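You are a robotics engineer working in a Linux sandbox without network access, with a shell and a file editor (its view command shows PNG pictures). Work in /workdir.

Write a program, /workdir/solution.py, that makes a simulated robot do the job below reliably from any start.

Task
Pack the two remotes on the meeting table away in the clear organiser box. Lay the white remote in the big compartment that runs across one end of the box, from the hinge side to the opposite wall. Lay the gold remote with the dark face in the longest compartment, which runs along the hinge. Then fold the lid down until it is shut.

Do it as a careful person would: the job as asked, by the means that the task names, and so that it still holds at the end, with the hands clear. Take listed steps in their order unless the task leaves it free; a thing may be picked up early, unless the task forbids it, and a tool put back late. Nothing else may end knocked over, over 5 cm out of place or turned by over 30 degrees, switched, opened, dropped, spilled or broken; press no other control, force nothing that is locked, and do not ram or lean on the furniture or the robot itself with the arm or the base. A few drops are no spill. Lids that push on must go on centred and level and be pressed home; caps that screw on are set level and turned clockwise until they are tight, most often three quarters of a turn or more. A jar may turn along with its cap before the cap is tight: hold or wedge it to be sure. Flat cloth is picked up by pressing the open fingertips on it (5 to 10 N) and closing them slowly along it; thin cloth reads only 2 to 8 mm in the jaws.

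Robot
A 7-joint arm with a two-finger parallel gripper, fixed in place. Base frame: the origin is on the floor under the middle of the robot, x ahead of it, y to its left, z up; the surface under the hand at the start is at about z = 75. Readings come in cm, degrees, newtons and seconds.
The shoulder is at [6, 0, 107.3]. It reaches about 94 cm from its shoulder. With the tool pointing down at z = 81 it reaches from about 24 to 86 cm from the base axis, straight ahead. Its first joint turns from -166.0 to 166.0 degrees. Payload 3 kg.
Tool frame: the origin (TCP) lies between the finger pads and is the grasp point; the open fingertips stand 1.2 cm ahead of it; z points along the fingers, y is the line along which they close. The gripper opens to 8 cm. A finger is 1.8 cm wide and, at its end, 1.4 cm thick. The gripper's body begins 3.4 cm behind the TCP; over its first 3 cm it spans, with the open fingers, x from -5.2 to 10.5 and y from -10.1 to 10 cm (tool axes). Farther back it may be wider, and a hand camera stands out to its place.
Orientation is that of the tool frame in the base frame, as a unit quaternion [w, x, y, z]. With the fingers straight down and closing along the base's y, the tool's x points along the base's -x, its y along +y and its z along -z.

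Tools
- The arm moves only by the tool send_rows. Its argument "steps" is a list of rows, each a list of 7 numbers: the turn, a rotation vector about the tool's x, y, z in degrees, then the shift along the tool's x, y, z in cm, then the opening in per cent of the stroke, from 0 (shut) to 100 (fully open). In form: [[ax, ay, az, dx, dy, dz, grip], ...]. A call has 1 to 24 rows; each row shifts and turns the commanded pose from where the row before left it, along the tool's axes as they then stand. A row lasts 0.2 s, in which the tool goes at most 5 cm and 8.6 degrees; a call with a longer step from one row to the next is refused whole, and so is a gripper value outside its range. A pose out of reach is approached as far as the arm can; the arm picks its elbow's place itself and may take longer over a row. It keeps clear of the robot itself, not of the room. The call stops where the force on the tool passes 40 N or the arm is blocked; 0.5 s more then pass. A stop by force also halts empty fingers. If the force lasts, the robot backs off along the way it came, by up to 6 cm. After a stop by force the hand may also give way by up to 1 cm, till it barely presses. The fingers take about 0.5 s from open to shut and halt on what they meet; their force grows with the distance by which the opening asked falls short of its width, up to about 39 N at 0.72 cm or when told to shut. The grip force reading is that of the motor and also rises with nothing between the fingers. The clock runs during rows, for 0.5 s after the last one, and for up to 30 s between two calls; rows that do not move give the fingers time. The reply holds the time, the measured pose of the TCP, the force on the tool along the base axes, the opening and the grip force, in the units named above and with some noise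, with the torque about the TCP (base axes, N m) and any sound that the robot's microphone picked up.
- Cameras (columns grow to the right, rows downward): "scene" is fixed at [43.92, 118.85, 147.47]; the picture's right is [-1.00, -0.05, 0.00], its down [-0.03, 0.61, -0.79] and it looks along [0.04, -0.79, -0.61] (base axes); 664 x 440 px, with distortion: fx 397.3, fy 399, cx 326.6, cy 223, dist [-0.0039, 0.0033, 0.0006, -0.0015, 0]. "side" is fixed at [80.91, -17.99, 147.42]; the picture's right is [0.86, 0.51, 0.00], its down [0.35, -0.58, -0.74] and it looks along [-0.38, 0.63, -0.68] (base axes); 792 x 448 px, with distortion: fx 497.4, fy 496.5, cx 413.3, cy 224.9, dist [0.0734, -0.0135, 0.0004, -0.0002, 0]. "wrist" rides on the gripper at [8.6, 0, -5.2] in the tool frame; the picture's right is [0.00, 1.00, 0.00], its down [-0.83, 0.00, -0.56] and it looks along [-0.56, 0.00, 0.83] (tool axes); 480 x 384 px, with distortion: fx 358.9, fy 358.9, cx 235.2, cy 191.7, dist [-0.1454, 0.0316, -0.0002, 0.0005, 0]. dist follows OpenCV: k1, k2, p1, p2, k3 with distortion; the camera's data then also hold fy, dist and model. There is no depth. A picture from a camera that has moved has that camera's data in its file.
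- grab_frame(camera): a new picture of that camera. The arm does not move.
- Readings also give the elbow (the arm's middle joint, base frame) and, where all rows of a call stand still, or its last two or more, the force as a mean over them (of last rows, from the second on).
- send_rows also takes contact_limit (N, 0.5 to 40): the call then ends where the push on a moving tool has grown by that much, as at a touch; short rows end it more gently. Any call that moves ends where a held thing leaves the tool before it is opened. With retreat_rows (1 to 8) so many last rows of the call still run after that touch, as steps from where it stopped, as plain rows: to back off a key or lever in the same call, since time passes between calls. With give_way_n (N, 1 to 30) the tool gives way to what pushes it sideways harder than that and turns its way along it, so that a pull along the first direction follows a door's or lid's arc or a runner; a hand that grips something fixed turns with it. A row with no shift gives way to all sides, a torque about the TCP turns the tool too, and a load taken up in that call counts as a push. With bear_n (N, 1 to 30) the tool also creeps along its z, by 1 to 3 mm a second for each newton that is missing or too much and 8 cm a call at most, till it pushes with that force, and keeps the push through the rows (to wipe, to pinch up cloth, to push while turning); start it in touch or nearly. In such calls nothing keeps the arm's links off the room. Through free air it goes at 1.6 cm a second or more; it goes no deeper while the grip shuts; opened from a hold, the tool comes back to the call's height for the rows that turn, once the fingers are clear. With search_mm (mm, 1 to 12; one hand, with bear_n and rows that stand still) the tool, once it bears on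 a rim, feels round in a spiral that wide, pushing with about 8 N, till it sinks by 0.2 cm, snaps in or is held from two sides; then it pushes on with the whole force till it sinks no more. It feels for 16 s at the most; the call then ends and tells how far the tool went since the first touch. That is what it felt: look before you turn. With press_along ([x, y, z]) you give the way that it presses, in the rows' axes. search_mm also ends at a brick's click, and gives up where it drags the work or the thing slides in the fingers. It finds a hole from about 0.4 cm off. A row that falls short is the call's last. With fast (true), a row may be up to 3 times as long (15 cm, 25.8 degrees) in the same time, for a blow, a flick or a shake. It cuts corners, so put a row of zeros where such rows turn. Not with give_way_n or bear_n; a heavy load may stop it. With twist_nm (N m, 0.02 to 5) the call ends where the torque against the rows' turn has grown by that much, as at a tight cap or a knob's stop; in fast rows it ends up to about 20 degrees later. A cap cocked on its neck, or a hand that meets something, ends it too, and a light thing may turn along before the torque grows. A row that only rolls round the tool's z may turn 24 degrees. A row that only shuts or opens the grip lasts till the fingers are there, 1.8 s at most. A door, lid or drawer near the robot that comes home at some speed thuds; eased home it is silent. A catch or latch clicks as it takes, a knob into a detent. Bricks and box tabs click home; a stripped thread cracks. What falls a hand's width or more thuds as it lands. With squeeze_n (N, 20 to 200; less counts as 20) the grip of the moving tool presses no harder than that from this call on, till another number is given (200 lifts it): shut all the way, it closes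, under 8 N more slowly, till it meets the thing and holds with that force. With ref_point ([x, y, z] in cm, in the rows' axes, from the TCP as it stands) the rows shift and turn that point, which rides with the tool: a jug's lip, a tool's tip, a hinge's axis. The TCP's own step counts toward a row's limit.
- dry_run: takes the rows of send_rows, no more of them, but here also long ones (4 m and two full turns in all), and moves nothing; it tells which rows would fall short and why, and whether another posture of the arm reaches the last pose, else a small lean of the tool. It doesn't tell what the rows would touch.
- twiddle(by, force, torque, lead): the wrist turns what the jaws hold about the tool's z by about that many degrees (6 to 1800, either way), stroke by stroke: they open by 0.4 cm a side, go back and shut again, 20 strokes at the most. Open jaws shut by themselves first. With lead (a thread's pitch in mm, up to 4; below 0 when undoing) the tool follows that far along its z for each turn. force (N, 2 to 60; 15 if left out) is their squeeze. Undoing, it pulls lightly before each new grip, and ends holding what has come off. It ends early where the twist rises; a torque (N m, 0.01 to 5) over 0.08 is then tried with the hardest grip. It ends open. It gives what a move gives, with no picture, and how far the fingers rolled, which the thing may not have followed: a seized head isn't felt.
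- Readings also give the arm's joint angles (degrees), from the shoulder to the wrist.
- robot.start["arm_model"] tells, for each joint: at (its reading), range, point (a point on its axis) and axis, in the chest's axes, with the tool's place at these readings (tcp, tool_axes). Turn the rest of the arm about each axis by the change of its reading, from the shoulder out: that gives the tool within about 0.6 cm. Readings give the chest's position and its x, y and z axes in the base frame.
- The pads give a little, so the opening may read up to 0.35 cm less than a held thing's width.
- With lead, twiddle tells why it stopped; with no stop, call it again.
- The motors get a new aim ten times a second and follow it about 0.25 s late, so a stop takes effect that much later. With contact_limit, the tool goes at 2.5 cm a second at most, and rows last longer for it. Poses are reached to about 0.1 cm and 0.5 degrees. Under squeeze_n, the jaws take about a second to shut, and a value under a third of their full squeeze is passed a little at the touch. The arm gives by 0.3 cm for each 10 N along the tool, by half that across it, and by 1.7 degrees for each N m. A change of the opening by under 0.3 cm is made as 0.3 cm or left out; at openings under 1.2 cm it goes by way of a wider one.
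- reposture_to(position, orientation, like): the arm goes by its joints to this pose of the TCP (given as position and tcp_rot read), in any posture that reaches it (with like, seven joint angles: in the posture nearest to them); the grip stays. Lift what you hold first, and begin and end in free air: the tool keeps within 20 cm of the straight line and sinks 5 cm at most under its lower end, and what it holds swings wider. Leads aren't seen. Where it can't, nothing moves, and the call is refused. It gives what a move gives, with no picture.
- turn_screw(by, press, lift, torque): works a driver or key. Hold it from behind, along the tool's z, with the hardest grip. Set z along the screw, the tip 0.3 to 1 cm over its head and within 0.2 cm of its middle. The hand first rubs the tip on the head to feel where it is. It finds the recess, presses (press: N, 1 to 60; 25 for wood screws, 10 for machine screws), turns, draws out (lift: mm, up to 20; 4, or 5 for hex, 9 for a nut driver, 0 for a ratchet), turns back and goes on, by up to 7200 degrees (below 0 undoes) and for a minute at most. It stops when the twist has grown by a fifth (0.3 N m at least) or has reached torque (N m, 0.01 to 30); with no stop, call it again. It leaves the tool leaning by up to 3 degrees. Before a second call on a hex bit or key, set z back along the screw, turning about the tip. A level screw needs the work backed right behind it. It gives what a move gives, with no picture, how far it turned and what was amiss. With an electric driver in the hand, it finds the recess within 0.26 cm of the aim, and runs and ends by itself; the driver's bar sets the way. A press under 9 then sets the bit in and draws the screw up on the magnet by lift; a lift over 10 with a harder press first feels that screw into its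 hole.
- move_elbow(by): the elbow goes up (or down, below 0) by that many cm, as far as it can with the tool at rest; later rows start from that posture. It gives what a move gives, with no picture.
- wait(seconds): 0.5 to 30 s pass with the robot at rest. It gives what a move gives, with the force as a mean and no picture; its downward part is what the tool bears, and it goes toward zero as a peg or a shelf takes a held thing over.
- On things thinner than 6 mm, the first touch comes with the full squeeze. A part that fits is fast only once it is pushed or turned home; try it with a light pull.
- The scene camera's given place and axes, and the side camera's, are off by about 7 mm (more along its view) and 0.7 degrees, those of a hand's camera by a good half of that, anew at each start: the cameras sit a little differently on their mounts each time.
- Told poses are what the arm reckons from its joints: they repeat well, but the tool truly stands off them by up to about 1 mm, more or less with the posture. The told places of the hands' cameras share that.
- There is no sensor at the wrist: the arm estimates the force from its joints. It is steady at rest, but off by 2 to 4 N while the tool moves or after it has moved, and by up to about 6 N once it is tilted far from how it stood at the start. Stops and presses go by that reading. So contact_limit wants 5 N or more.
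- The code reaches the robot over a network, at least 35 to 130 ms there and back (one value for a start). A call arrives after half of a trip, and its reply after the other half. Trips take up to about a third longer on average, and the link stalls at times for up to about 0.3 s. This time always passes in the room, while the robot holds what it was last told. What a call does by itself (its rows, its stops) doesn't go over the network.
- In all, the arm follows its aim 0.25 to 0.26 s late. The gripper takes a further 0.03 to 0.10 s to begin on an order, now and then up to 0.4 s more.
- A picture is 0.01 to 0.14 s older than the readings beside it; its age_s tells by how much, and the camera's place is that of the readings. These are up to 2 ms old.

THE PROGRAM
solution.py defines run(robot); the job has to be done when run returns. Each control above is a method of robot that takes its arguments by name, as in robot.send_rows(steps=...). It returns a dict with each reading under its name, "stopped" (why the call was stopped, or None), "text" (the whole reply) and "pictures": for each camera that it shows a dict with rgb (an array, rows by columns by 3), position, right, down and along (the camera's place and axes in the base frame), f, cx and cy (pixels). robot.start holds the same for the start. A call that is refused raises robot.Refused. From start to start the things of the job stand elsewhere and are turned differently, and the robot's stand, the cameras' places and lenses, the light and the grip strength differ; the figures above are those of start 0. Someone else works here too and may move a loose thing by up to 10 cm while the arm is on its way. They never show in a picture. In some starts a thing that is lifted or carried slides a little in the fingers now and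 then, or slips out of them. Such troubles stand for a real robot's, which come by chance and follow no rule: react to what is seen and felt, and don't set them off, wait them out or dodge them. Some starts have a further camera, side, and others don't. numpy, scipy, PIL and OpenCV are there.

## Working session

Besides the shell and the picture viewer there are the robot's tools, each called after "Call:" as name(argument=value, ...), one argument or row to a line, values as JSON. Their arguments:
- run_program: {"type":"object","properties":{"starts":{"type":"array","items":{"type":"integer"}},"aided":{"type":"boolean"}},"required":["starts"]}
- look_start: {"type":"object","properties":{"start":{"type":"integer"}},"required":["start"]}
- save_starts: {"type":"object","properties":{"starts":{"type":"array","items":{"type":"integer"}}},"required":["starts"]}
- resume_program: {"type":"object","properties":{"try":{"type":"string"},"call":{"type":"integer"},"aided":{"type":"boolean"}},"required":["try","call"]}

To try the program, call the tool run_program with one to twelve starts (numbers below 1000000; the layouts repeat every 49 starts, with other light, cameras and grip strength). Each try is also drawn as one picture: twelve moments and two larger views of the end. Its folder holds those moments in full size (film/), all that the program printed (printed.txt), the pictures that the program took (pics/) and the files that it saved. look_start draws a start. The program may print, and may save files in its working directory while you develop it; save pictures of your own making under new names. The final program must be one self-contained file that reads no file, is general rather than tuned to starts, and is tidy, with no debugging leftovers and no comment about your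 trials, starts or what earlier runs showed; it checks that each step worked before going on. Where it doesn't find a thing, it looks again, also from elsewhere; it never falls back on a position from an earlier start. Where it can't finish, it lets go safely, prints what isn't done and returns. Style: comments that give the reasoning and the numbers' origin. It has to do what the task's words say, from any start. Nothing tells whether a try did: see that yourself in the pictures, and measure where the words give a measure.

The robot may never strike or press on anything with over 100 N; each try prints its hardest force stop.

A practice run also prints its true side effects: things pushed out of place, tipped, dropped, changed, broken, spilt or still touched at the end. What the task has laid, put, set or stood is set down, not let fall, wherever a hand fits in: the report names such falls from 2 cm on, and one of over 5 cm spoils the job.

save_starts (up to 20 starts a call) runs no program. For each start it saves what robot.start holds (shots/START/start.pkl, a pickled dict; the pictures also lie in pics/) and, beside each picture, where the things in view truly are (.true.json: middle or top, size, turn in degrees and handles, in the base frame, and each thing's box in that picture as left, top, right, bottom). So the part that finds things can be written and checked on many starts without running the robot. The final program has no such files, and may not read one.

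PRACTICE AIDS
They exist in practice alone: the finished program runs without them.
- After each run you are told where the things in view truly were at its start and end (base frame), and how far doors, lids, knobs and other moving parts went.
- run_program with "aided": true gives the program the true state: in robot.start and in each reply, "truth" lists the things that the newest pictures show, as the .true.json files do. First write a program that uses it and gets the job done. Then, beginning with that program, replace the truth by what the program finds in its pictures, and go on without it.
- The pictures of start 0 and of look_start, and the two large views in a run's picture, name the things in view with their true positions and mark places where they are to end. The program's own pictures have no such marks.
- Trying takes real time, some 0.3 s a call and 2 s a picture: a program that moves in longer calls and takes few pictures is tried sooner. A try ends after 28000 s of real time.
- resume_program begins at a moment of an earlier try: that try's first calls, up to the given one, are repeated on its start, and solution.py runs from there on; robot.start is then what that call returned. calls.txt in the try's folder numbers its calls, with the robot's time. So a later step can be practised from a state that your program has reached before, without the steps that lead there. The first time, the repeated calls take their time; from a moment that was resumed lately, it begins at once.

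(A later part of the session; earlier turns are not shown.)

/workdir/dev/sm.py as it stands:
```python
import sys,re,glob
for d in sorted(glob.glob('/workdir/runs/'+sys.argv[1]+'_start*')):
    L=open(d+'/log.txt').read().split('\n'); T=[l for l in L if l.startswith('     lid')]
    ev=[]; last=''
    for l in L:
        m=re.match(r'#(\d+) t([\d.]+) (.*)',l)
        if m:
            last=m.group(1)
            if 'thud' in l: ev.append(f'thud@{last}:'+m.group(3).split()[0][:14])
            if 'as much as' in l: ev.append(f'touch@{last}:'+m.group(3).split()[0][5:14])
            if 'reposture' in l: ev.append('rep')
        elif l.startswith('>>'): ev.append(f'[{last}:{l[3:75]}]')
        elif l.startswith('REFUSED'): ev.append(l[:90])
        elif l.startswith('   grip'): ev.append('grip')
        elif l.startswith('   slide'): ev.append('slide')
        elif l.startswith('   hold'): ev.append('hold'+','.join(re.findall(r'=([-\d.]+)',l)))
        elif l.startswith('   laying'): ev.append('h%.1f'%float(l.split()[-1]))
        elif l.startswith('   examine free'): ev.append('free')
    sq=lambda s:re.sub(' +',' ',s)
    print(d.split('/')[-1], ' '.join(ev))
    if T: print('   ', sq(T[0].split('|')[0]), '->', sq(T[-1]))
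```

Call:
run_program(
  starts=[9,36,66,68,70,94,83,90,96,53,56,59],
  aided=true,
)

```text
start 9: the program ran to its end; ended at 252 s after 140 calls; force stops 0; side effects: gold remote was let fall 4 cm into its place; picture: runs/027_start9/film.png
truly, at the start (base frame, cm): white office remote middle [42.8, 68.9, 75.9], turned -101.0 degrees; organiser's left compartment top [46.7, 43.5, 75.2], turned -45.0 degrees; gold remote middle [26.2, 37.1, 75.9], turned -81.0 degrees; organiser's long back compartment top [61.7, 34.7, 75.2], turned -45.0 degrees; organiser lid middle [62.3, 42.5, 90.4], turned to 86.0 degrees (shut 0.0, open 191.0); organiser latch middle [60.8, 41.0, 101.0], turned to 26.0 degrees (shut 0.0, open 80.0); power key middle [27.2, 36.1, 76.9], slid to -0.0 (shut 0.0, open 0.1); turbo key middle [26.1, 35.9, 76.9], slid to -0.0 (shut 0.0, open 0.1); light key middle [25.1, 35.8, 76.9], slid to -0.0 (shut 0.0, open 0.1); fan key middle [27.0, 37.3, 76.9], slid to -0.0 (shut 0.0, open 0.1); lock key middle [24.2, 35.6, 76.9], slid to -0.0 (shut 0.0, open 0.1); sleep key middle [25.9, 37.1, 76.9], slid to -0.0 (shut 0.0, open 0.1); quiet key middle [24.9, 36.9, 76.9], slid to -0.0 (shut 0.0, open 0.1); mode key middle [26.8, 38.4, 76.9], slid to -0.0 (shut 0.0, open 0.1); clean key middle [24.0, 36.8, 76.9], slid to -0.0 (shut 0.0, open 0.1); swing key middle [25.7, 38.2, 76.9], slid to -0.0 (shut 0.0, open 0.1)
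truly, at the end (base frame, cm): white office remote middle [46.5, 43.1, 76.1], turned -45.0 degrees; organiser's left compartment top [46.6, 43.4, 75.2], turned -45.0 degrees; gold remote middle [60.1, 36.1, 76.1], turned 54.0 degrees; organiser's long back compartment top [61.7, 34.7, 75.2], turned -45.0 degrees; organiser lid middle [54.9, 35.1, 81.3], turned to -0.0 degrees (shut 0.0, open 191.0); organiser latch middle [47.4, 27.6, 80.0], turned to 26.0 degrees (shut 0.0, open 80.0); lock key middle [44.6, 39.3, 77.1], slid to -0.0 (shut 0.0, open 0.1); light key middle [45.4, 40.1, 77.1], slid to -0.0 (shut 0.0, open 0.1); clean key middle [43.7, 40.3, 77.1], slid to -0.0 (shut 0.0, open 0.1); organiser box middle [54.7, 35.0, 77.7], turned -45.0 degrees; turbo key middle [46.2, 40.9, 77.1], slid to -0.0 (shut 0.0, open 0.1); quiet key middle [44.5, 41.0, 77.1], slid to -0.0 (shut 0.0, open 0.1); timer key middle [42.8, 41.2, 77.1], slid to -0.0 (shut 0.0, open 0.1); sleep key middle [45.3, 41.8, 77.1], slid to -0.0 (shut 0.0, open 0.1); eco key middle [43.6, 41.9, 77.1], slid to -0.0 (shut 0.0, open 0.1); fan key middle [46.9, 42.1, 77.1], slid to -0.0 (shut 0.0, open 0.1)
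truly, parts that move: organiser lid turns from 0 (shut) to 191 (open) degrees: 86 at the start, -0 to 86.1 on the way, -0 at the end; organiser latch turns from 0 (shut) to 80 (open) degrees: 26 at the start, 26 to 26 on the way, 26 at the end; power key slides from 0 (shut) to 1 (open) mm: -0 at the start, -0 to -0 on the way, -0 at the end; turbo key slides from 0 (shut) to 1 (open) mm: -0 at the start, -0 to -0 on the way, -0 at the end; light key slides from 0 (shut) to 1 (open) mm: -0 at the start, -0 to -0 on the way, -0 at the end; fan key slides from 0 (shut) to 1 (open) mm: -0 at the start, -0 to -0 on the way, -0 at the end; lock key slides from 0 (shut) to 1 (open) mm: -0 at the start, -0 to -0 on the way, -0 at the end; sleep key slides from 0 (shut) to 1 (open) mm: -0 at the start, -0 to -0 on the way, -0 at the end
Mishap: stopped in row 6: the held thing left the tool; the commanded pose is now the measured one
Mishap: stopped in row 5: the held thing left the tool; the commanded pose is now the measured one

start 36: the program ran to its end; ended at 844 s after 381 calls; force stops 0; side effects: none; picture: runs/027_start36/film.png
truly, at the start (base frame, cm): white office remote middle [81.8, 36.7, 75.9], turned -142.0 degrees; organiser's left compartment top [63.7, 37.7, 75.2], turned -90.0 degrees; gold remote middle [43.0, 16.0, 75.9], turned -21.0 degrees; organiser's long back compartment top [68.2, 20.8, 75.2], turned -90.0 degrees; organiser lid middle [74.1, 26.0, 90.4], turned to 86.0 degrees (shut 0.0, open 191.0); organiser latch middle [72.0, 26.0, 101.0], turned to 26.0 degrees (shut 0.0, open 80.0); minus key middle [41.0, 13.3, 76.9], slid to -0.0 (shut 0.0, open 0.1); plus key middle [42.7, 12.6, 76.9], slid to -0.0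 (shut 0.0, open 0.1); clean key middle [42.2, 14.0, 76.9], slid to -0.0 (shut 0.0, open 0.1); timer key middle [41.1, 14.4, 76.9], slid to -0.0 (shut 0.0, open 0.1); lock key middle [43.3, 13.6, 76.9], slid to -0.0 (shut 0.0, open 0.1); quiet key middle [42.5, 14.9, 76.9], slid to -0.0 (shut 0.0, open 0.1); eco key middle [41.5, 15.3, 76.9], slid to -0.0 (shut 0.0, open 0.1); light key middle [43.6, 14.5, 76.9], slid to -0.0 (shut 0.0, open 0.1); sleep key middle [42.9, 15.8, 76.9], slid to -0.0 (shut 0.0, open 0.1); swing key middle [41.8, 16.2, 76.9], slid to -0.0 (shut 0.0, open 0.1)
truly, at the end (base frame, cm): white office remote middle [64.4, 37.6, 76.1], turned -92.0 degrees; organiser's left compartment top [64.1, 37.7, 75.2], turned -90.0 degrees; gold remote middle [67.3, 21.0, 76.1], turned 1.0 degrees; organiser's long back compartment top [68.4, 20.8, 75.2], turned -90.0 degrees; organiser lid middle [74.5, 25.9, 90.4], turned to 86.3 degrees (shut 0.0, open 191.0); organiser latch middle [72.4, 25.9, 101.0], turned to 25.9 degrees (shut 0.0, open 80.0); plus key middle [68.2, 17.7, 77.1], slid to -0.0 (shut 0.0, open 0.1); minus key middle [66.4, 17.6, 77.1], slid to -0.0 (shut 0.0, open 0.1); lock key middle [68.5, 18.8, 77.1], slid to -0.0 (shut 0.0, open 0.1); clean key middle [67.3, 18.8, 77.1], slid to -0.0 (shut 0.0, open 0.1); timer key middle [66.2, 18.7, 77.1], slid to -0.0 (shut 0.0, open 0.1); light key middle [68.4, 19.7, 77.1], slid to -0.0 (shut 0.0, open 0.1); quiet key middle [67.3, 19.7, 77.1], slid to -0.0 (shut 0.0, open 0.1); eco key middle [66.1, 19.7, 77.1], slid to -0.0 (shut 0.0, open 0.1); turbo key middle [68.4, 20.7, 77.1], slid to -0.0 (shut 0.0, open 0.1); sleep key middle [67.3, 20.7, 77.1], slid to -0.0 (shut 0.0, open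 0.1)
truly, parts that move: organiser lid turns from 0 (shut) to 191 (open) degrees: 86 at the start, -0 to 86.3 on the way, 86.3 at the end; organiser latch turns from 0 (shut) to 80 (open) degrees: 26 at the start, 25.9 to 26 on the way, 25.9 at the end; minus key slides from 0 (shut) to 1 (open) mm: -0 at the start, -0 to -0 on the way, -0 at the end; plus key slides from 0 (shut) to 1 (open) mm: -0 at the start, -0 to -0 on the way, -0 at the end; clean key slides from 0 (shut) to 1 (open) mm: -0 at the start, -0 to -0 on the way, -0 at the end; timer key slides from 0 (shut) to 1 (open) mm: -0 at the start, -0 to -0 on the way, -0 at the end; lock key slides from 0 (shut) to 1 (open) mm: -0 at the start, -0 to -0 on the way, -0 at the end; quiet key slides from 0 (shut) to 1 (open) mm: -0 at the start, -0 to -0 on the way, -0 at the end
Giving up: too many steps went wrong
Not done: the lid is not shut

start 66: the program ran to its end; ended at 189 s after 107 calls; force stops 0; side effects: gold remote was let fall 4 cm into its place; picture: runs/027_start66/film.png
truly, at the start (base frame, cm): white office remote middle [69.3, 58.8, 75.9], turned 76.0 degrees; organiser's left compartment top [58.7, 47.7, 75.2], turned -90.0 degrees; gold remote middle [36.2, 18.3, 75.9], turned 4.0 degrees; organiser's long back compartment top [63.2, 30.8, 75.2], turned -90.0 degrees; organiser lid middle [69.1, 36.0, 90.4], turned to 86.0 degrees (shut 0.0, open 191.0); organiser latch middle [67.0, 36.0, 101.0], turned to 26.0 degrees (shut 0.0, open 80.0); power key middle [37.3, 19.3, 76.9], slid to -0.0 (shut 0.0, open 0.1); fan key middle [36.2, 19.2, 76.9], slid to -0.0 (shut 0.0, open 0.1); turbo key middle [37.4, 18.1, 76.9], slid to -0.0 (shut 0.0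, open 0.1); mode key middle [35.0, 19.1, 76.9], slid to -0.0 (shut 0.0, open 0.1); sleep key middle [36.2, 18.0, 76.9], slid to -0.0 (shut 0.0, open 0.1); light key middle [37.4, 17.2, 76.9], slid to -0.0 (shut 0.0, open 0.1); swing key middle [35.1, 18.0, 76.9], slid to -0.0 (shut 0.0, open 0.1); quiet key middle [36.3, 17.1, 76.9], slid to -0.0 (shut 0.0, open 0.1); lock key middle [37.5, 16.2, 76.9], slid to -0.0 (shut 0.0, open 0.1); eco key middle [35.1, 17.0, 76.9], slid to -0.0 (shut 0.0, open 0.1)
truly, at the end (base frame, cm): white office remote middle [58.3, 47.6, 76.1], turned 91.0 degrees; organiser's left compartment top [58.8, 47.7, 75.2], turned -90.0 degrees; gold remote middle [62.9, 34.0, 76.1], turned -4.0 degrees; organiser's long back compartment top [63.2, 30.8, 75.2], turned -90.0 degrees; organiser lid middle [58.7, 36.0, 81.3], turned to -0.0 degrees (shut 0.0, open 191.0); organiser latch middle [48.0, 36.0, 80.0], turned to 26.0 degrees (shut 0.0, open 80.0); organiser box middle [58.5, 36.0, 77.7], turned -90.0 degrees; minus key middle [61.7, 30.8, 77.1], slid to -0.0 (shut 0.0, open 0.1); timer key middle [61.6, 31.9, 77.1], slid to -0.0 (shut 0.0, open 0.1); swing key middle [61.7, 33.8, 77.1], slid to -0.0 (shut 0.0, open 0.1); clean key middle [62.7, 31.8, 77.1], slid to -0.0 (shut 0.0, open 0.1); mode key middle [61.8, 34.9, 77.1], slid to -0.0 (shut 0.0, open 0.1); quiet key middle [62.8, 32.8, 77.1], slid to -0.0 (shut 0.0, open 0.1); plus key middle [63.5, 30.6, 77.1], slid to -0.0 (shut 0.0, open 0.1); fan key middle [62.9, 34.9, 77.1], slid to -0.0 (shut 0.0, open 0.1); turbo key middle [64.0, 33.6, 77.1], slid to -0.0 (shut 0.0, open 0.1)
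truly, parts that move: organiser lid turns from 0 (shut) to 191 (open) degrees: 86 at the start, -0 to 86.1 on the way, -0 at the end; organiser latch turns from 0 (shut) to 80 (open) degrees: 26 at the start, 26 to 26 on the way, 26 at the end; power key slides from 0 (shut) to 1 (open) mm: -0 at the start, -0 to -0 on the way, -0 at the end; fan key slides from 0 (shut) to 1 (open) mm: -0 at the start, -0 to -0 on the way, -0 at the end; turbo key slides from 0 (shut) to 1 (open) mm: -0 at the start, -0 to -0 on the way, -0 at the end; mode key slides from 0 (shut) to 1 (open) mm: -0 at the start, -0 to -0 on the way, -0 at the end; sleep key slides from 0 (shut) to 1 (open) mm: -0 at the start, -0 to -0 on the way, -0 at the end; light key slides from 0 (shut) to 1 (open) mm: -0 at the start, -0 to -0 on the way, -0 at the end

start 68: the program ran to its end; ended at 200 s after 115 calls; force stops 0; side effects: gold remote was let fall 2 cm into its place; picture: runs/027_start68/film.png
truly, at the start (base frame, cm): white office remote middle [54.2, 74.5, 75.9], turned 126.0 degrees; organiser's left compartment top [58.7, 42.7, 75.2], turned -90.0 degrees; gold remote middle [44.4, 28.7, 75.9], turned 3.0 degrees; organiser's long back compartment top [63.2, 25.8, 75.2], turned -90.0 degrees; organiser lid middle [69.1, 31.0, 90.4], turned to 86.0 degrees (shut 0.0, open 191.0); organiser latch middle [67.0, 31.0, 101.0], turned to 26.0 degrees (shut 0.0, open 80.0); minus key middle [43.7, 25.3, 76.9], slid to -0.0 (shut 0.0, open 0.1); plus key middle [45.5, 25.4, 76.9], slid to -0.0 (shut 0.0, open 0.1); timer key middle [43.4, 26.4, 76.9], slid to -0.0 (shut 0.0, open 0.1); clean key middle [44.5, 26.5, 76.9], slid to -0.0 (shut 0.0, open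 0.1); lock key middle [45.7, 26.5, 76.9], slid to -0.0 (shut 0.0, open 0.1); eco key middle [43.3, 27.3, 76.9], slid to -0.0 (shut 0.0, open 0.1); quiet key middle [44.5, 27.4, 76.9], slid to -0.0 (shut 0.0, open 0.1); light key middle [45.6, 27.5, 76.9], slid to -0.0 (shut 0.0, open 0.1); pen barrel middle [56.1, 5.9, 75.6], turned 176.0 degrees; swing key middle [43.3, 28.3, 76.9], slid to -0.0 (shut 0.0, open 0.1)
truly, at the end (base frame, cm): white office remote middle [59.1, 42.4, 76.1], turned 90.0 degrees; organiser's left compartment top [58.7, 42.7, 75.2], turned -90.0 degrees; gold remote middle [62.7, 27.6, 76.1], turned -2.0 degrees; organiser's long back compartment top [63.1, 25.8, 75.2], turned -90.0 degrees; organiser lid middle [58.6, 31.0, 81.3], turned to -0.0 degrees (shut 0.0, open 191.0); organiser latch middle [48.0, 30.9, 80.0], turned to 26.0 degrees (shut 0.0, open 80.0); organiser box middle [58.4, 31.0, 77.7], turned -90.0 degrees; timer key middle [61.5, 25.4, 77.1], slid to -0.0 (shut 0.0, open 0.1); eco key middle [61.5, 26.4, 77.1], slid to -0.0 (shut 0.0, open 0.1); minus key middle [61.7, 24.3, 77.1], slid to -0.0 (shut 0.0, open 0.1); swing key middle [61.5, 27.3, 77.1], slid to -0.0 (shut 0.0, open 0.1); mode key middle [61.6, 28.5, 77.1], slid to -0.0 (shut 0.0, open 0.1); clean key middle [62.6, 25.4, 77.1], slid to -0.0 (shut 0.0, open 0.1); quiet key middle [62.7, 26.3, 77.1], slid to -0.0 (shut 0.0, open 0.1); fan key middle [62.7, 28.4, 77.1], slid to -0.0 (shut 0.0, open 0.1); plus key middle [63.5, 24.3, 77.1], slid to -0.0 (shut 0.0, open 0.1)
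truly, parts that move: organiser lid turns from 0 (shut) to 191 (open) degrees: 86 at the start, -0 to 86.1 on the way, -0 at the end; organiser latch turns from 0 (shut) to 80 (open) degrees: 26 at the start, 26 to 26 on the way, 26 at the end; minus key slides from 0 (shut) to 1 (open) mm: -0 at the start, -0 to -0 on the way, -0 at the end; plus key slides from 0 (shut) to 1 (open) mm: -0 at the start, -0 to -0 on the way, -0 at the end; timer key slides from 0 (shut) to 1 (open) mm: -0 at the start, -0 to -0 on the way, -0 at the end; clean key slides from 0 (shut) to 1 (open) mm: -0 at the start, -0 to -0 on the way, -0 at the end; lock key slides from 0 (shut) to 1 (open) mm: -0 at the start, -0 to -0 on the way, -0 at the end; eco key slides from 0 (shut) to 1 (open) mm: -0 at the start, -0 to -0 on the way, -0 at the end

start 70: the program ran to its end; ended at 282 s after 159 calls; force stops 0; side effects: gold remote was let fall 4 cm into its place; picture: runs/027_start70/film.png
truly, at the start (base frame, cm): white office remote middle [57.3, 71.4, 75.9], turned -18.0 degrees; organiser's left compartment top [53.7, 42.7, 75.2], turned -90.0 degrees; gold remote middle [37.9, 27.8, 75.9], turned 12.0 degrees; organiser's long back compartment top [58.2, 25.8, 75.2], turned -90.0 degrees; organiser lid middle [64.1, 31.0, 90.4], turned to 86.0 degrees (shut 0.0, open 191.0)
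truly, at the end (base frame, cm): white office remote middle [53.1, 42.4, 76.1], turned -91.0 degrees; organiser's left compartment top [53.8, 42.7, 75.2], turned -90.0 degrees; gold remote middle [57.6, 29.0, 76.1], turned -3.0 degrees; organiser's long back compartment top [58.2, 25.8, 75.2], turned -90.0 degrees; organiser lid middle [53.7, 31.0, 81.3], turned to -0.0 degrees (shut 0.0, open 191.0); organiser latch middle [43.0, 31.0, 80.0], turned to 26.0 degrees (shut 0.0, open 80.0); organiser box middle [53.5, 31.0, 77.7], turned -90.0 degrees; timer key middle [56.4, 26.9, 77.1], slid to -0.0 (shut 0.0, open 0.1); minus key middle [56.6, 25.8, 77.1], slid to -0.0 (shut 0.0, open 0.1); eco key middle [56.4, 27.8, 77.1], slid to -0.0 (shut 0.0, open 0.1); swing key middle [56.5, 28.8, 77.1], slid to -0.0 (shut 0.0, open 0.1); mode key middle [56.5, 29.9, 77.1], slid to -0.0 (shut 0.0, open 0.1); quiet key middle [57.6, 27.8, 77.1], slid to -0.0 (shut 0.0, open 0.1); plus key middle [58.4, 25.7, 77.1], slid to -0.0 (shut 0.0, open 0.1); fan key middle [57.7, 29.9, 77.1], slid to -0.0 (shut 0.0, open 0.1); lock key middle [58.7, 26.8, 77.1], slid to -0.0 (shut 0.0, open 0.1)
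truly, parts that move: organiser lid turns from 0 (shut) to 191 (open) degrees: 86 at the start, -0 to 86 on the way, -0 at the end; organiser latch turns from 0 (shut) to 80 (open) degrees: 26 at the start, 26 to 26 on the way, 26 at the end; plus key slides from 0 (shut) to 1 (open) mm: -0 at the start, -0 to -0 on the way, -0 at the end; minus key slides from 0 (shut) to 1 (open) mm: -0 at the start, -0 to -0 on the way, -0 at the end; lock key slides from 0 (shut) to 1 (open) mm: -0 at the start, -0 to -0 on the way, -0 at the end; light key slides from 0 (shut) to 1 (open) mm: -0 at the start, -0 to -0 on the way, -0 at the end; clean key slides from 0 (shut) to 1 (open) mm: -0 at the start, -0 to -0 on the way, -0 at the end; quiet key slides from 0 (shut) to 1 (open) mm: -0 at the start, -0 to -0 on the way, -0 at the end
Mishap: stopped in row 6: the held thing left the tool; the commanded pose is now the measured one
Mishap: stopped in row 5: the held thing left the tool; the commanded pose is now the measured one
Mishap: stopped in row 1: the held thing left the tool; the commanded pose is now the measured one

start 94: the program ran to its end; ended at 198 s after 108 calls; force stops 0; side effects: none; picture: runs/027_start94/film.png
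truly, at the start (base frame, cm): white office remote middle [63.0, 60.3, 75.9], turned -118.0 degrees; organiser's left compartment top [58.7, 47.7, 75.2], turned -90.0 degrees; gold remote middle [40.1, 15.0, 75.9], turned 104.0 degrees; organiser's long back compartment top [63.2, 30.8, 75.2], turned -90.0 degrees; organiser lid middle [69.1, 36.0, 90.4], turned to 86.0 degrees (shut 0.0, open 191.0)
truly, at the end (base frame, cm): white office remote middle [58.6, 47.4, 76.1], turned 90.0 degrees; organiser's left compartment top [58.8, 47.7, 75.2], turned -90.0 degrees; gold remote middle [62.6, 34.3, 76.1], turned 177.0 degrees; organiser's long back compartment top [63.2, 30.8, 75.2], turned -90.0 degrees; organiser lid middle [58.7, 36.0, 81.3], turned to -0.0 degrees (shut 0.0, open 191.0); organiser latch middle [48.0, 36.0, 80.0], turned to 26.0 degrees (shut 0.0, open 80.0); organiser box middle [58.5, 36.0, 77.7], turned -90.0 degrees; power key middle [61.4, 33.5, 77.1], slid to -0.0 (shut 0.0, open 0.1); turbo key middle [61.5, 34.7, 77.1], slid to -0.0 (shut 0.0, open 0.1); fan key middle [62.5, 33.4, 77.1], slid to -0.0 (shut 0.0, open 0.1); lock key middle [61.6, 36.6, 77.1], slid to -0.0 (shut 0.0, open 0.1); sleep key middle [62.6, 34.6, 77.1], slid to -0.0 (shut 0.0, open 0.1); plus key middle [61.9, 37.6, 77.1], slid to -0.0 (shut 0.0, open 0.1); mode key middle [63.7, 33.4, 77.1], slid to -0.0 (shut 0.0, open 0.1); minus key middle [63.7, 37.5, 77.1], slid to -0.0 (shut 0.0, open 0.1); minus key middle [57.4, 45.9, 77.1], slid to -0.0 (shut 0.0, open 0.1)
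truly, parts that move: organiser lid turns from 0 (shut) to 191 (open) degrees: 86 at the start, -0 to 86 on the way, -0 at the end; organiser latch turns from 0 (shut) to 80 (open) degrees: 26 at the start, 26 to 26 on the way, 26 at the end; minus key slides from 0 (shut) to 1 (open) mm: -0 at the start, -0 to -0 on the way, -0 at the end; plus key slides from 0 (shut) to 1 (open) mm: -0 at the start, -0 to -0 on the way, -0 at the end; fan key slides from 0 (shut) to 1 (open) mm: -0 at the start, -0 to -0 on the way, -0 at the end; power key slides from 0 (shut) to 1 (open) mm: -0 at the start, -0 to -0 on the way, -0 at the end; mode key slides from 0 (shut) to 1 (open) mm: -0 at the start, -0 to -0 on the way, -0 at the end; lock key slides from 0 (shut) to 1 (open) mm: -0 at the start, -0 to -0 on the way, -0 at the end

start 83: the program ran to its end; ended at 170 s after 90 calls; force stops 0; side effects: gold remote was let fall 4 cm into its place; picture: runs/027_start83/film.png
truly, at the start (base frame, cm): white office remote middle [30.9, 67.3, 75.9], turned -125.0 degrees; organiser's left compartment top [46.7, 36.4, 75.2], turned -45.0 degrees; gold remote middle [59.6, 2.4, 75.9], turned 41.0 degrees; organiser's long back compartment top [61.8, 27.6, 75.2], turned -45.0 degrees; organiser lid middle [62.3, 35.4, 90.4], turned to 86.0 degrees (shut 0.0, open 191.0); organiser latch middle [60.8, 33.9, 101.0], turned to 26.0 degrees (shut 0.0, open 80.0)
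truly, at the end (base frame, cm): white office remote middle [46.4, 35.5, 76.1], turned -46.0 degrees; organiser's left compartment top [46.9, 36.2, 75.2], turned -45.0 degrees; gold remote middle [61.0, 27.3, 76.1], turned 49.0 degrees; organiser's long back compartment top [62.0, 27.5, 75.2], turned -45.0 degrees; organiser lid middle [55.1, 28.0, 81.3], turned to -0.0 degrees (shut 0.0, open 191.0); organiser latch middle [47.6, 20.4, 80.0], turned to 26.0 degrees (shut 0.0, open 80.0); lock key middle [44.4, 31.8, 77.1], slid to -0.0 (shut 0.0, open 0.1); light key middle [45.2, 32.6, 77.1], slid to -0.0 (shut 0.0, open 0.1); clean key middle [43.5, 32.8, 77.1], slid to -0.0 (shut 0.0, open 0.1); quiet key middle [44.3, 33.5, 77.1], slid to -0.0 (shut 0.0, open 0.1); turbo key middle [46.0, 33.3, 77.1], slid to -0.0 (shut 0.0, open 0.1); timer key middle [42.7, 33.7, 77.1], slid to -0.0 (shut 0.0, open 0.1); organiser box middle [55.0, 27.8, 77.7], turned -45.0 degrees; sleep key middle [45.1, 34.3, 77.1], slid to -0.0 (shut 0.0, open 0.1); eco key middle [43.4, 34.4, 77.1], slid to -0.0 (shut 0.0, open 0.1); fan key middle [46.7, 34.5, 77.1], slid to -0.0 (shut 0.0, open 0.1)
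truly, parts that move: organiser lid turns from 0 (shut) to 191 (open) degrees: 86 at the start, -0 to 86 on the way, -0 at the end; organiser latch turns from 0 (shut) to 80 (open) degrees: 26 at the start, 26 to 26 on the way, 26 at the end; mode key slides from 0 (shut) to 1 (open) mm: -0 at the start, -0 to -0 on the way, -0 at the end; power key slides from 0 (shut) to 1 (open) mm: -0 at the start, -0 to -0 on the way, -0 at the end; minus key slides from 0 (shut) to 1 (open) mm: -0 at the start, -0 to -0 on the way, -0 at the end; plus key slides from 0 (shut) to 1 (open) mm: -0 at the start, -0 to -0 on the way, -0 at the end; fan key slides from 0 (shut) to 1 (open) mm: -0 at the start, -0 to -0 on the way, -0 at the end; sleep key slides from 0 (shut) to 1 (open) mm: -0 at the start, -0 to -0 on the way, -0 at the end

start 90: the program ran to its end; ended at 592 s after 224 calls; force stops 0; side effects: none; picture: runs/027_start90/film.png
truly, at the start (base frame, cm): white office remote middle [21.0, 69.8, 75.9], turned 106.0 degrees; organiser's left compartment top [53.8, 50.5, 75.2], turned -45.0 degrees; gold remote middle [55.1, 13.5, 75.9], turned -151.0 degrees; organiser's long back compartment top [68.8, 41.7, 75.2], turned -45.0 degrees; organiser lid middle [69.4, 49.6, 90.4], turned to 86.0 degrees (shut 0.0, open 191.0); organiser latch middle [67.9, 48.1, 101.0], turned to 26.0 degrees (shut 0.0, open 80.0); plus key middle [52.8, 15.9, 76.9], slid to -0.0 (shut 0.0, open 0.1); minus key middle [54.3, 16.8, 76.9], slid to -0.0 (shut 0.0, open 0.1); power key middle [54.5, 12.2, 76.9], slid to -0.0 (shut 0.0, open 0.1); fan key middle [55.5, 12.7, 76.9], slid to -0.0 (shut 0.0, open 0.1); mode key middle [56.5, 13.3, 76.9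], slid to -0.0 (shut 0.0, open 0.1)
truly, at the end (base frame, cm): white office remote middle [53.5, 50.4, 76.2], turned -44.0 degrees; organiser's left compartment top [53.8, 50.5, 75.2], turned -45.0 degrees; gold remote middle [55.1, 13.5, 75.9], turned -151.0 degrees; organiser's long back compartment top [68.8, 41.7, 75.2], turned -45.0 degrees; organiser lid middle [69.4, 49.6, 90.4], turned to 86.0 degrees (shut 0.0, open 191.0)
truly, parts that move: organiser lid turns from 0 (shut) to 191 (open) degrees: 86 at the start, 86 to 86 on the way, 86 at the end; organiser latch turns from 0 (shut) to 80 (open) degrees: 26 at the start, 26 to 26 on the way, 26 at the end; plus key slides from 0 (shut) to 1 (open) mm: -0 at the start, -0 to -0 on the way, -0 at the end; minus key slides from 0 (shut) to 1 (open) mm: -0 at the start, -0 to -0 on the way, -0 at the end; power key slides from 0 (shut) to 1 (open) mm: -0 at the start, -0 to -0 on the way, -0 at the end; fan key slides from 0 (shut) to 1 (open) mm: -0 at the start, -0 to -0 on the way, -0 at the end; mode key slides from 0 (shut) to 1 (open) mm: -0 at the start, -0 to -0 on the way, -0 at the end; swing key slides from 0 (shut) to 1 (open) mm: -0 at the start, -0 to -0 on the way, -0 at the end
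Mishap: stopped in row 14: the held thing left the tool; the commanded pose is now the measured one
Mishap: there is no clear way for the hand
Mishap: there is no clear way for the hand
Mishap: there is no clear way for the hand
Mishap: there is no clear way for the hand
Mishap: there is no clear way for the hand
Mishap: there is no clear way for the hand
Mishap: there is no clear way for the hand
Mishap: there is no clear way for the hand
Giving up: too many steps went wrong
Not done: the white remote is not in its compartment; the gold remote is not in its compartment; the lid is not shut

start 96: the program ran to its end; ended at 242 s after 131 calls; force stops 0; side effects: gold remote was let fall 3 cm into its place; picture: runs/027_start96/film.png
truly, at the start (base frame, cm): white office remote middle [31.6, 61.1, 75.9], turned -116.0 degrees; organiser's left compartment top [53.8, 36.4, 75.2], turned -45.0 degrees; gold remote middle [59.4, 2.3, 75.9], turned 97.0 degrees; organiser's long back compartment top [68.8, 27.6, 75.2], turned -45.0 degrees; organiser lid middle [69.4, 35.4, 90.4], turned to 86.0 degrees (shut 0.0, open 191.0); organiser latch middle [67.9, 33.9, 101.0], turned to 26.0 degrees (shut 0.0, open 80.0)
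truly, at the end (base frame, cm): white office remote middle [53.4, 35.8, 76.1], turned -44.0 degrees; organiser's left compartment top [53.6, 36.3, 75.2], turned -45.0 degrees; gold remote middle [66.8, 28.6, 76.1], turned 41.0 degrees; organiser's long back compartment top [68.7, 27.5, 75.2], turned -45.0 degrees; organiser lid middle [61.9, 28.0, 81.3], turned to -0.0 degrees (shut 0.0, open 191.0); organiser latch middle [54.3, 20.4, 80.0], turned to 25.9 degrees (shut 0.0, open 80.0); lock key middle [51.6, 32.1, 77.1], slid to -0.0 (shut 0.0, open 0.1); clean key middle [50.6, 32.9, 77.1], slid to -0.0 (shut 0.0, open 0.1); light key middle [52.3, 32.8, 77.1], slid to -0.0 (shut 0.0, open 0.1); quiet key middle [51.4, 33.7, 77.1], slid to -0.0 (shut 0.0, open 0.1); timer key middle [49.7, 33.8, 77.1], slid to -0.0 (shut 0.0, open 0.1); turbo key middle [53.1, 33.6, 77.1], slid to -0.0 (shut 0.0, open 0.1); eco key middle [50.5, 34.6, 77.1], slid to -0.0 (shut 0.0, open 0.1); sleep key middle [52.1, 34.5, 77.1], slid to -0.0 (shut 0.0, open 0.1); organiser box middle [61.7, 27.8, 77.7], turned -45.0 degrees; fan key middle [53.7, 34.8, 77.1], slid to -0.0 (shut 0.0, open 0.1)
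truly, parts that move: organiser lid turns from 0 (shut) to 191 (open) degrees: 86 at the start, -0 to 86.1 on the way, -0 at the end; organiser latch turns from 0 (shut) to 80 (open) degrees: 26 at the start, 25.9 to 26 on the way, 25.9 at the end; power key slides from 0 (shut) to 1 (open) mm: -0 at the start, -0 to -0 on the way, -0 at the end; turbo key slides from 0 (shut) to 1 (open) mm: -0 at the start, -0 to -0 on the way, -0 at the end; light key slides from 0 (shut) to 1 (open) mm: -0 at the start, -0 to -0 on the way, -0 at the end; fan key slides from 0 (shut) to 1 (open) mm: -0 at the start, -0 to -0 on the way, -0 at the end; lock key slides from 0 (shut) to 1 (open) mm: -0 at the start, -0 to -0 on the way, -0 at the end; sleep key slides from 0 (shut) to 1 (open) mm: -0 at the start, -0 to -0 on the way, -0 at the end
Mishap: stopped in row 4: the held thing left the tool; the commanded pose is now the measured one
Mishap: stopped in row 4: the held thing left the tool; the commanded pose is now the measured one
Mishap: the arm fell short of its way

start 53: the program ran to its end; ended at 192 s after 94 calls; force stops 0; side effects: gold remote was let fall 4 cm into its place; picture: runs/027_start53/film.png
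truly, at the start (base frame, cm): white office remote middle [52.9, 66.3, 75.9], turned 135.0 degrees; organiser's left compartment top [58.7, 42.7, 75.2], turned -90.0 degrees; gold remote middle [38.4, 46.4, 75.9], turned 112.0 degrees; organiser's long back compartment top [63.2, 25.8, 75.2], turned -90.0 degrees; organiser lid middle [69.1, 31.0, 90.4], turned to 86.0 degrees (shut 0.0, open 191.0); power key middle [37.1, 47.2, 76.9], slid to -0.0 (shut 0.0, open 0.1); fan key middle [37.6, 46.1, 76.9], slid to -0.0 (shut 0.0, open 0.1); mode key middle [38.0, 45.0, 76.9], slid to -0.0 (shut 0.0, open 0.1); plus key middle [41.1, 48.5, 76.9], slid to -0.0 (shut 0.0, open 0.1); minus key middle [41.8, 46.8, 76.9], slid to -0.0 (shut 0.0, open 0.1)
truly, at the end (base frame, cm): white office remote middle [59.3, 42.3, 76.1], turned 89.0 degrees; organiser's left compartment top [58.8, 42.6, 75.2], turned -90.0 degrees; gold remote middle [62.8, 26.8, 76.1], turned 177.0 degrees; organiser's long back compartment top [63.2, 25.8, 75.2], turned -90.0 degrees; organiser lid middle [58.8, 30.9, 81.3], turned to -0.0 degrees (shut 0.0, open 191.0); organiser latch middle [48.1, 30.9, 80.0], turned to 26.0 degrees (shut 0.0, open 80.0); organiser box middle [58.5, 30.9, 77.7], turned -90.0 degrees; power key middle [61.6, 26.0, 77.1], slid to -0.0 (shut 0.0, open 0.1); turbo key middle [61.6, 27.2, 77.1], slid to -0.0 (shut 0.0, open 0.1); fan key middle [62.7, 26.0, 77.1], slid to -0.0 (shut 0.0, open 0.1); sleep key middle [62.8, 27.1, 77.1], slid to -0.0 (shut 0.0, open 0.1); plus key middle [62.0, 30.2, 77.1], slid to -0.0 (shut 0.0, open 0.1); quiet key middle [62.8, 28.1, 77.1], slid to -0.0 (shut 0.0, open 0.1); mode key middle [63.9, 25.9, 77.1], slid to -0.0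 (shut 0.0, open 0.1); swing key middle [63.9, 27.1, 77.1], slid to -0.0 (shut 0.0, open 0.1); minus key middle [63.8, 30.1, 77.1], slid to -0.0 (shut 0.0, open 0.1)
truly, parts that move: organiser lid turns from 0 (shut) to 191 (open) degrees: 86 at the start, -0 to 86.1 on the way, -0 at the end; power key slides from 0 (shut) to 1 (open) mm: -0 at the start, -0 to -0 on the way, -0 at the end; fan key slides from 0 (shut) to 1 (open) mm: -0 at the start, -0 to -0 on the way, -0 at the end; mode key slides from 0 (shut) to 1 (open) mm: -0 at the start, -0 to -0 on the way, -0 at the end; plus key slides from 0 (shut) to 1 (open) mm: -0 at the start, -0 to -0 on the way, -0 at the end; minus key slides from 0 (shut) to 1 (open) mm: -0 at the start, -0 to -0 on the way, -0 at the end; organiser latch turns from 0 (shut) to 80 (open) degrees: 26 at the start, 26 to 26 on the way, 26 at the end; eco key slides from 0 (shut) to 1 (open) mm: -0 at the start, -0 to -0 on the way, -0 at the end

start 56: the program ran to its end; ended at 156 s after 89 calls; force stops 0; side effects: none; picture: runs/027_start56/film.png
truly, at the start (base frame, cm): white office remote middle [62.2, 67.4, 75.9], turned 126.0 degrees; organiser's left compartment top [53.7, 47.7, 75.2], turned -90.0 degrees; gold remote middle [33.4, 15.6, 75.9], turned -143.0 degrees; organiser's long back compartment top [58.2, 30.8, 75.2], turned -90.0 degrees; organiser lid middle [64.1, 36.0, 90.4], turned to 86.0 degrees (shut 0.0, open 191.0); organiser latch middle [62.0, 36.0, 101.0], turned to 26.0 degrees (shut 0.0, open 80.0)
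truly, at the end (base frame, cm): white office remote middle [53.4, 47.6, 76.1], turned 90.0 degrees; organiser's left compartment top [53.7, 47.7, 75.2], turned -90.0 degrees; gold remote middle [57.6, 31.8, 76.1], turned 177.0 degrees; organiser's long back compartment top [58.1, 30.8, 75.2], turned -90.0 degrees; organiser lid middle [53.7, 36.0, 81.3], turned to -0.0 degrees (shut 0.0, open 191.0); organiser latch middle [43.0, 36.0, 80.0], turned to 26.0 degrees (shut 0.0, open 80.0); organiser box middle [53.4, 36.0, 77.7], turned -90.0 degrees; power key middle [56.4, 31.1, 77.1], slid to -0.0 (shut 0.0, open 0.1); turbo key middle [56.5, 32.2, 77.1], slid to -0.0 (shut 0.0, open 0.1); lock key middle [56.6, 34.1, 77.1], slid to -0.0 (shut 0.0, open 0.1); fan key middle [57.6, 31.0, 77.1], slid to -0.0 (shut 0.0, open 0.1); sleep key middle [57.6, 32.1, 77.1], slid to -0.0 (shut 0.0, open 0.1); plus key middle [56.9, 35.2, 77.1], slid to -0.0 (shut 0.0, open 0.1); mode key middle [58.7, 30.9, 77.1], slid to -0.0 (shut 0.0, open 0.1); swing key middle [58.8, 32.1, 77.1], slid to -0.0 (shut 0.0, open 0.1); eco key middle [58.8, 33.0, 77.1], slid to -0.0 (shut 0.0, open 0.1)
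truly, parts that move: organiser lid turns from 0 (shut) to 191 (open) degrees: 86 at the start, -0 to 86.3 on the way, -0 at the end; organiser latch turns from 0 (shut) to 80 (open) degrees: 26 at the start, 26 to 26 on the way, 26 at the end; timer key slides from 0 (shut) to 1 (open) mm: -0 at the start, -0 to -0 on the way, -0 at the end; minus key slides from 0 (shut) to 1 (open) mm: -0 at the start, -0 to -0 on the way, -0 at the end; eco key slides from 0 (shut) to 1 (open) mm: -0 at the start, -0 to -0 on the way, -0 at the end; swing key slides from 0 (shut) to 1 (open) mm: -0 at the start, -0 to -0 on the way, -0 at the end; mode key slides from 0 (shut) to 1 (open) mm: -0 at the start, -0 to -0 on the way, -0 at the end; clean key slides from 0 (shut) to 1 (open) mm: -0 at the start, -0 to -0 on the way, -0 at the end

start 59: the program ran to its end; ended at 185 s after 92 calls; force stops 0; side effects: gold remote was let fall 4 cm into its place; picture: runs/027_start59/film.png
truly, at the start (base frame, cm): white office remote middle [50.4, 63.5, 75.9], turned 153.0 degrees; organiser's left compartment top [58.7, 42.7, 75.2], turned -90.0 degrees; gold remote middle [40.3, 45.5, 75.9], turned 139.0 degrees; organiser's long back compartment top [63.2, 25.8, 75.2], turned -90.0 degrees; organiser lid middle [69.1, 31.0, 90.4], turned to 86.0 degrees (shut 0.0, open 191.0); organiser latch middle [67.0, 31.0, 101.0], turned to 26.0 degrees (shut 0.0, open 80.0); mode key middle [40.7, 44.1, 76.9], slid to -0.0 (shut 0.0, open 0.1)
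truly, at the end (base frame, cm): white office remote middle [58.5, 42.5, 76.1], turned -90.0 degrees; organiser's left compartment top [58.7, 42.7, 75.2], turned -90.0 degrees; gold remote middle [62.8, 29.0, 76.1], turned -5.0 degrees; organiser's long back compartment top [63.1, 25.8, 75.2], turned -90.0 degrees; organiser lid middle [58.6, 31.0, 81.3], turned to -0.0 degrees (shut 0.0, open 191.0); organiser latch middle [48.0, 31.0, 80.0], turned to 26.0 degrees (shut 0.0, open 80.0); organiser box middle [58.4, 31.0, 77.7], turned -90.0 degrees; minus key middle [61.7, 25.8, 77.1], slid to -0.0 (shut 0.0, open 0.1); swing key middle [61.7, 28.8, 77.1], slid to -0.0 (shut 0.0, open 0.1); mode key middle [61.8, 29.9, 77.1], slid to -0.0 (shut 0.0, open 0.1); clean key middle [62.6, 26.8, 77.1], slid to -0.0 (shut 0.0, open 0.1); quiet key middle [62.7, 27.7, 77.1], slid to -0.0 (shut 0.0, open 0.1); plus key middle [63.4, 25.6, 77.1], slid to -0.0 (shut 0.0, open 0.1); fan key middle [62.9, 29.8, 77.1], slid to -0.0 (shut 0.0, open 0.1); power key middle [64.1, 29.7, 77.1], slid to -0.0 (shut 0.0, open 0.1); lock key middle [54.6, 41.2, 77.1], slid to -0.0 (shut 0.0, open 0.1)
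truly, parts that move: organiser lid turns from 0 (shut) to 191 (open) degrees: 86 at the start, -0 to 86.4 on the way, -0 at the end; organiser latch turns from 0 (shut) to 80 (open) degrees: 26 at the start, 26 to 26 on the way, 26 at the end; mode key slides from 0 (shut) to 1 (open) mm: -0 at the start, -0 to -0 on the way, -0 at the end; swing key slides from 0 (shut) to 1 (open) mm: -0 at the start, -0 to -0 on the way, -0 at the end; fan key slides from 0 (shut) to 1 (open) mm: -0 at the start, -0 to -0 on the way, -0 at the end; eco key slides from 0 (shut) to 1 (open) mm: -0 at the start, -0 to -0 on the way, -0 at the end; sleep key slides from 0 (shut) to 1 (open) mm: -0 at the start, -0 to -0 on the way, -0 at the end; timer key slides from 0 (shut) to 1 (open) mm: -0 at the start, -0 to -0 on the way, -0 at the end
```

```bash
cd /workdir/dev; python3 sm.py 027 | cut -c1-420
```

```text
027_start36 free hold54,3.6,-1 thud@33:swing_lid<adva rep slide touch@55:slide<adv grip hold54,3.6,-1 h1.6 grip h4.2 grip rep free free free free free free free free free free free free rep free free free free free free [380:Giving up: too many steps went wrong] [380:Not done: the lid is not shut]
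     lid 86.0 box [63.4 26. ] 0  ->  lid 86.3 box [63.8 26. ] 0 | [ 0.7 11.6 76.1] -2 0 | [ 3.5 -5. 76.1] 91 0
027_start53 h1.4 grip free h4.0 grip rep hold54,3.6,-1 rep
     lid 86.0 box [58.4 31. ] 0  ->  lid -0.0 box [58.5 30.9] 0 | [ 0.8 11.4 76.1] 179 0 | [ 4.3 -4.1 76.1] -93 0
027_start56 h1.3 grip h4.0 grip rep hold54,3.6,-1 rep
     lid 86.0 box [53.4 36. ] 0  ->  lid -0.0 box [53.4 36. ] 0 | [ 0. 11.6 76.1] -180 0 | [ 4.2 -4.2 76.1] -93 0
027_start59 h1.4 grip free h4.0 grip hold54,3.6,-1 rep
     lid 86.0 box [58.4 31. ] 0  ->  lid -0.0 box [58.4 31. ] 0 | [ 0.1 11.5 76.1] 0 0 | [ 4.4 -2. 76.1] 85 0
027_start66 slide touch@28:slide<adv h1.3 grip h4.0 grip hold54,3.6,-1 rep
     lid 86.0 box [58.4 36. ] 0  ->  lid -0.0 box [58.5 36. ] 0 | [-0.2 11.6 76.1] -179 0 | [ 4.4 -2. 76.1] 86 0
027_start68 h1.4 grip h1.2 slide touch@61:slide<adv h4.0 grip rep hold54,3.6,-1 thud@108:swing_lid rep
     lid 86.0 box [58.4 31. ] 0  ->  lid -0.0 box [58.4 31. ] 0 | [ 0.7 11.4 76.1] -180 0 | [ 4.3 -3.4 76.1] 88 0
027_start70 h1.2 grip [34:Mishap: stopped in row 6: the held thing left the tool; the commanded po] h1.4 grip [57:Mishap: stopped in row 5: the held thing left the tool; the commanded po] [58:Mishap: stopped in row 1: the held thing left the tool; the commanded po] h1.4 grip rep slide touch@108:slide<adv h4.0 grip hold54,3.6,-1 rep
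     lid 86.0 box [53.4 31. ] 0  ->  lid -0.0 box [53.5 31. ] 0 | [-0.4 11.4 76.1] -1 0 | [ 4.1 -2. 76.1] 87 0
027_start83 h1.4 grip rep h3.9 grip rep hold54,3.6,-1 rep
     lid 86.0 box [54.8 27.9] 45  ->  lid -0.0 box [55. 27.8] 45 | [-0.6 11.5 76.1] -1 0 | [ 3.9 -4.6 76.1] 94 0
027_start9 h1.4 grip h3.9 grip thud@61:go<pack<advanc [61:Mishap: stopped in row 6: the held thing left the tool; the commanded po] h3.9 grip [83:Mishap: stopped in row 5: the held thing left the tool; the commanded po] h3.9 grip h3.9 hold54,3.6,-1 rep
     lid 86.0 box [54.7 35. ] 45  ->  lid -0.0 box [54.7 35. ] 45 | [-0. 11.5 76.1] 0 0 | [ 4.6 -3. 76.1] 99 0
027_start90 h1.4 grip h1.4 [34:Mishap: stopped in row 14: the held thing left the tool; the commanded p] free h1.2 grip rep free free [89:Mishap: there is no clear way for the hand] free [107:Mishap: there is no clear way for the hand] free [125:Mishap: there is no clear way for the hand] free free [150:Mishap: there is no clear way for the hand] free [168:Mishap: there is no clear way for the hand] free [186:Mishap:
     lid 86.0 box [61.8 42. ] 45  ->  lid 86.0 box [61.8 42. ] 45 | [ 0. 11.8 76.2] 1 180 | [-24.9 -15.4 75.9] -106 0
027_start94 slide touch@28:slide<adv h1.4 grip h4.0 grip hold54,3.6,-1 rep
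     lid 86.0 box [58.4 36. ] 0  ->  lid -0.0 box [58.5 36. ] 0 | [ 0.1 11.4 76.1] -180 0 | [ 4.1 -1.7 76.1] -93 0
027_start96 h1.4 grip [30:Mishap: stopped in row 4: the held thing left the tool; the commanded po] h1.4 grip h4.0 grip [81:Mishap: stopped in row 4: the held thing left the tool; the commanded po] h4.0 grip hold54,3.6,-1 [125:Mishap: the arm fell short of its way] thud@126:untwist<inspec rep
     lid 86.0 box [61.8 27.9] 45  ->  lid -0.0 box [61.7 27.8] 45 | [-0.2 11.5 76.1] 1 0 | [ 4.2 -3.1 76.1] 86 0
```

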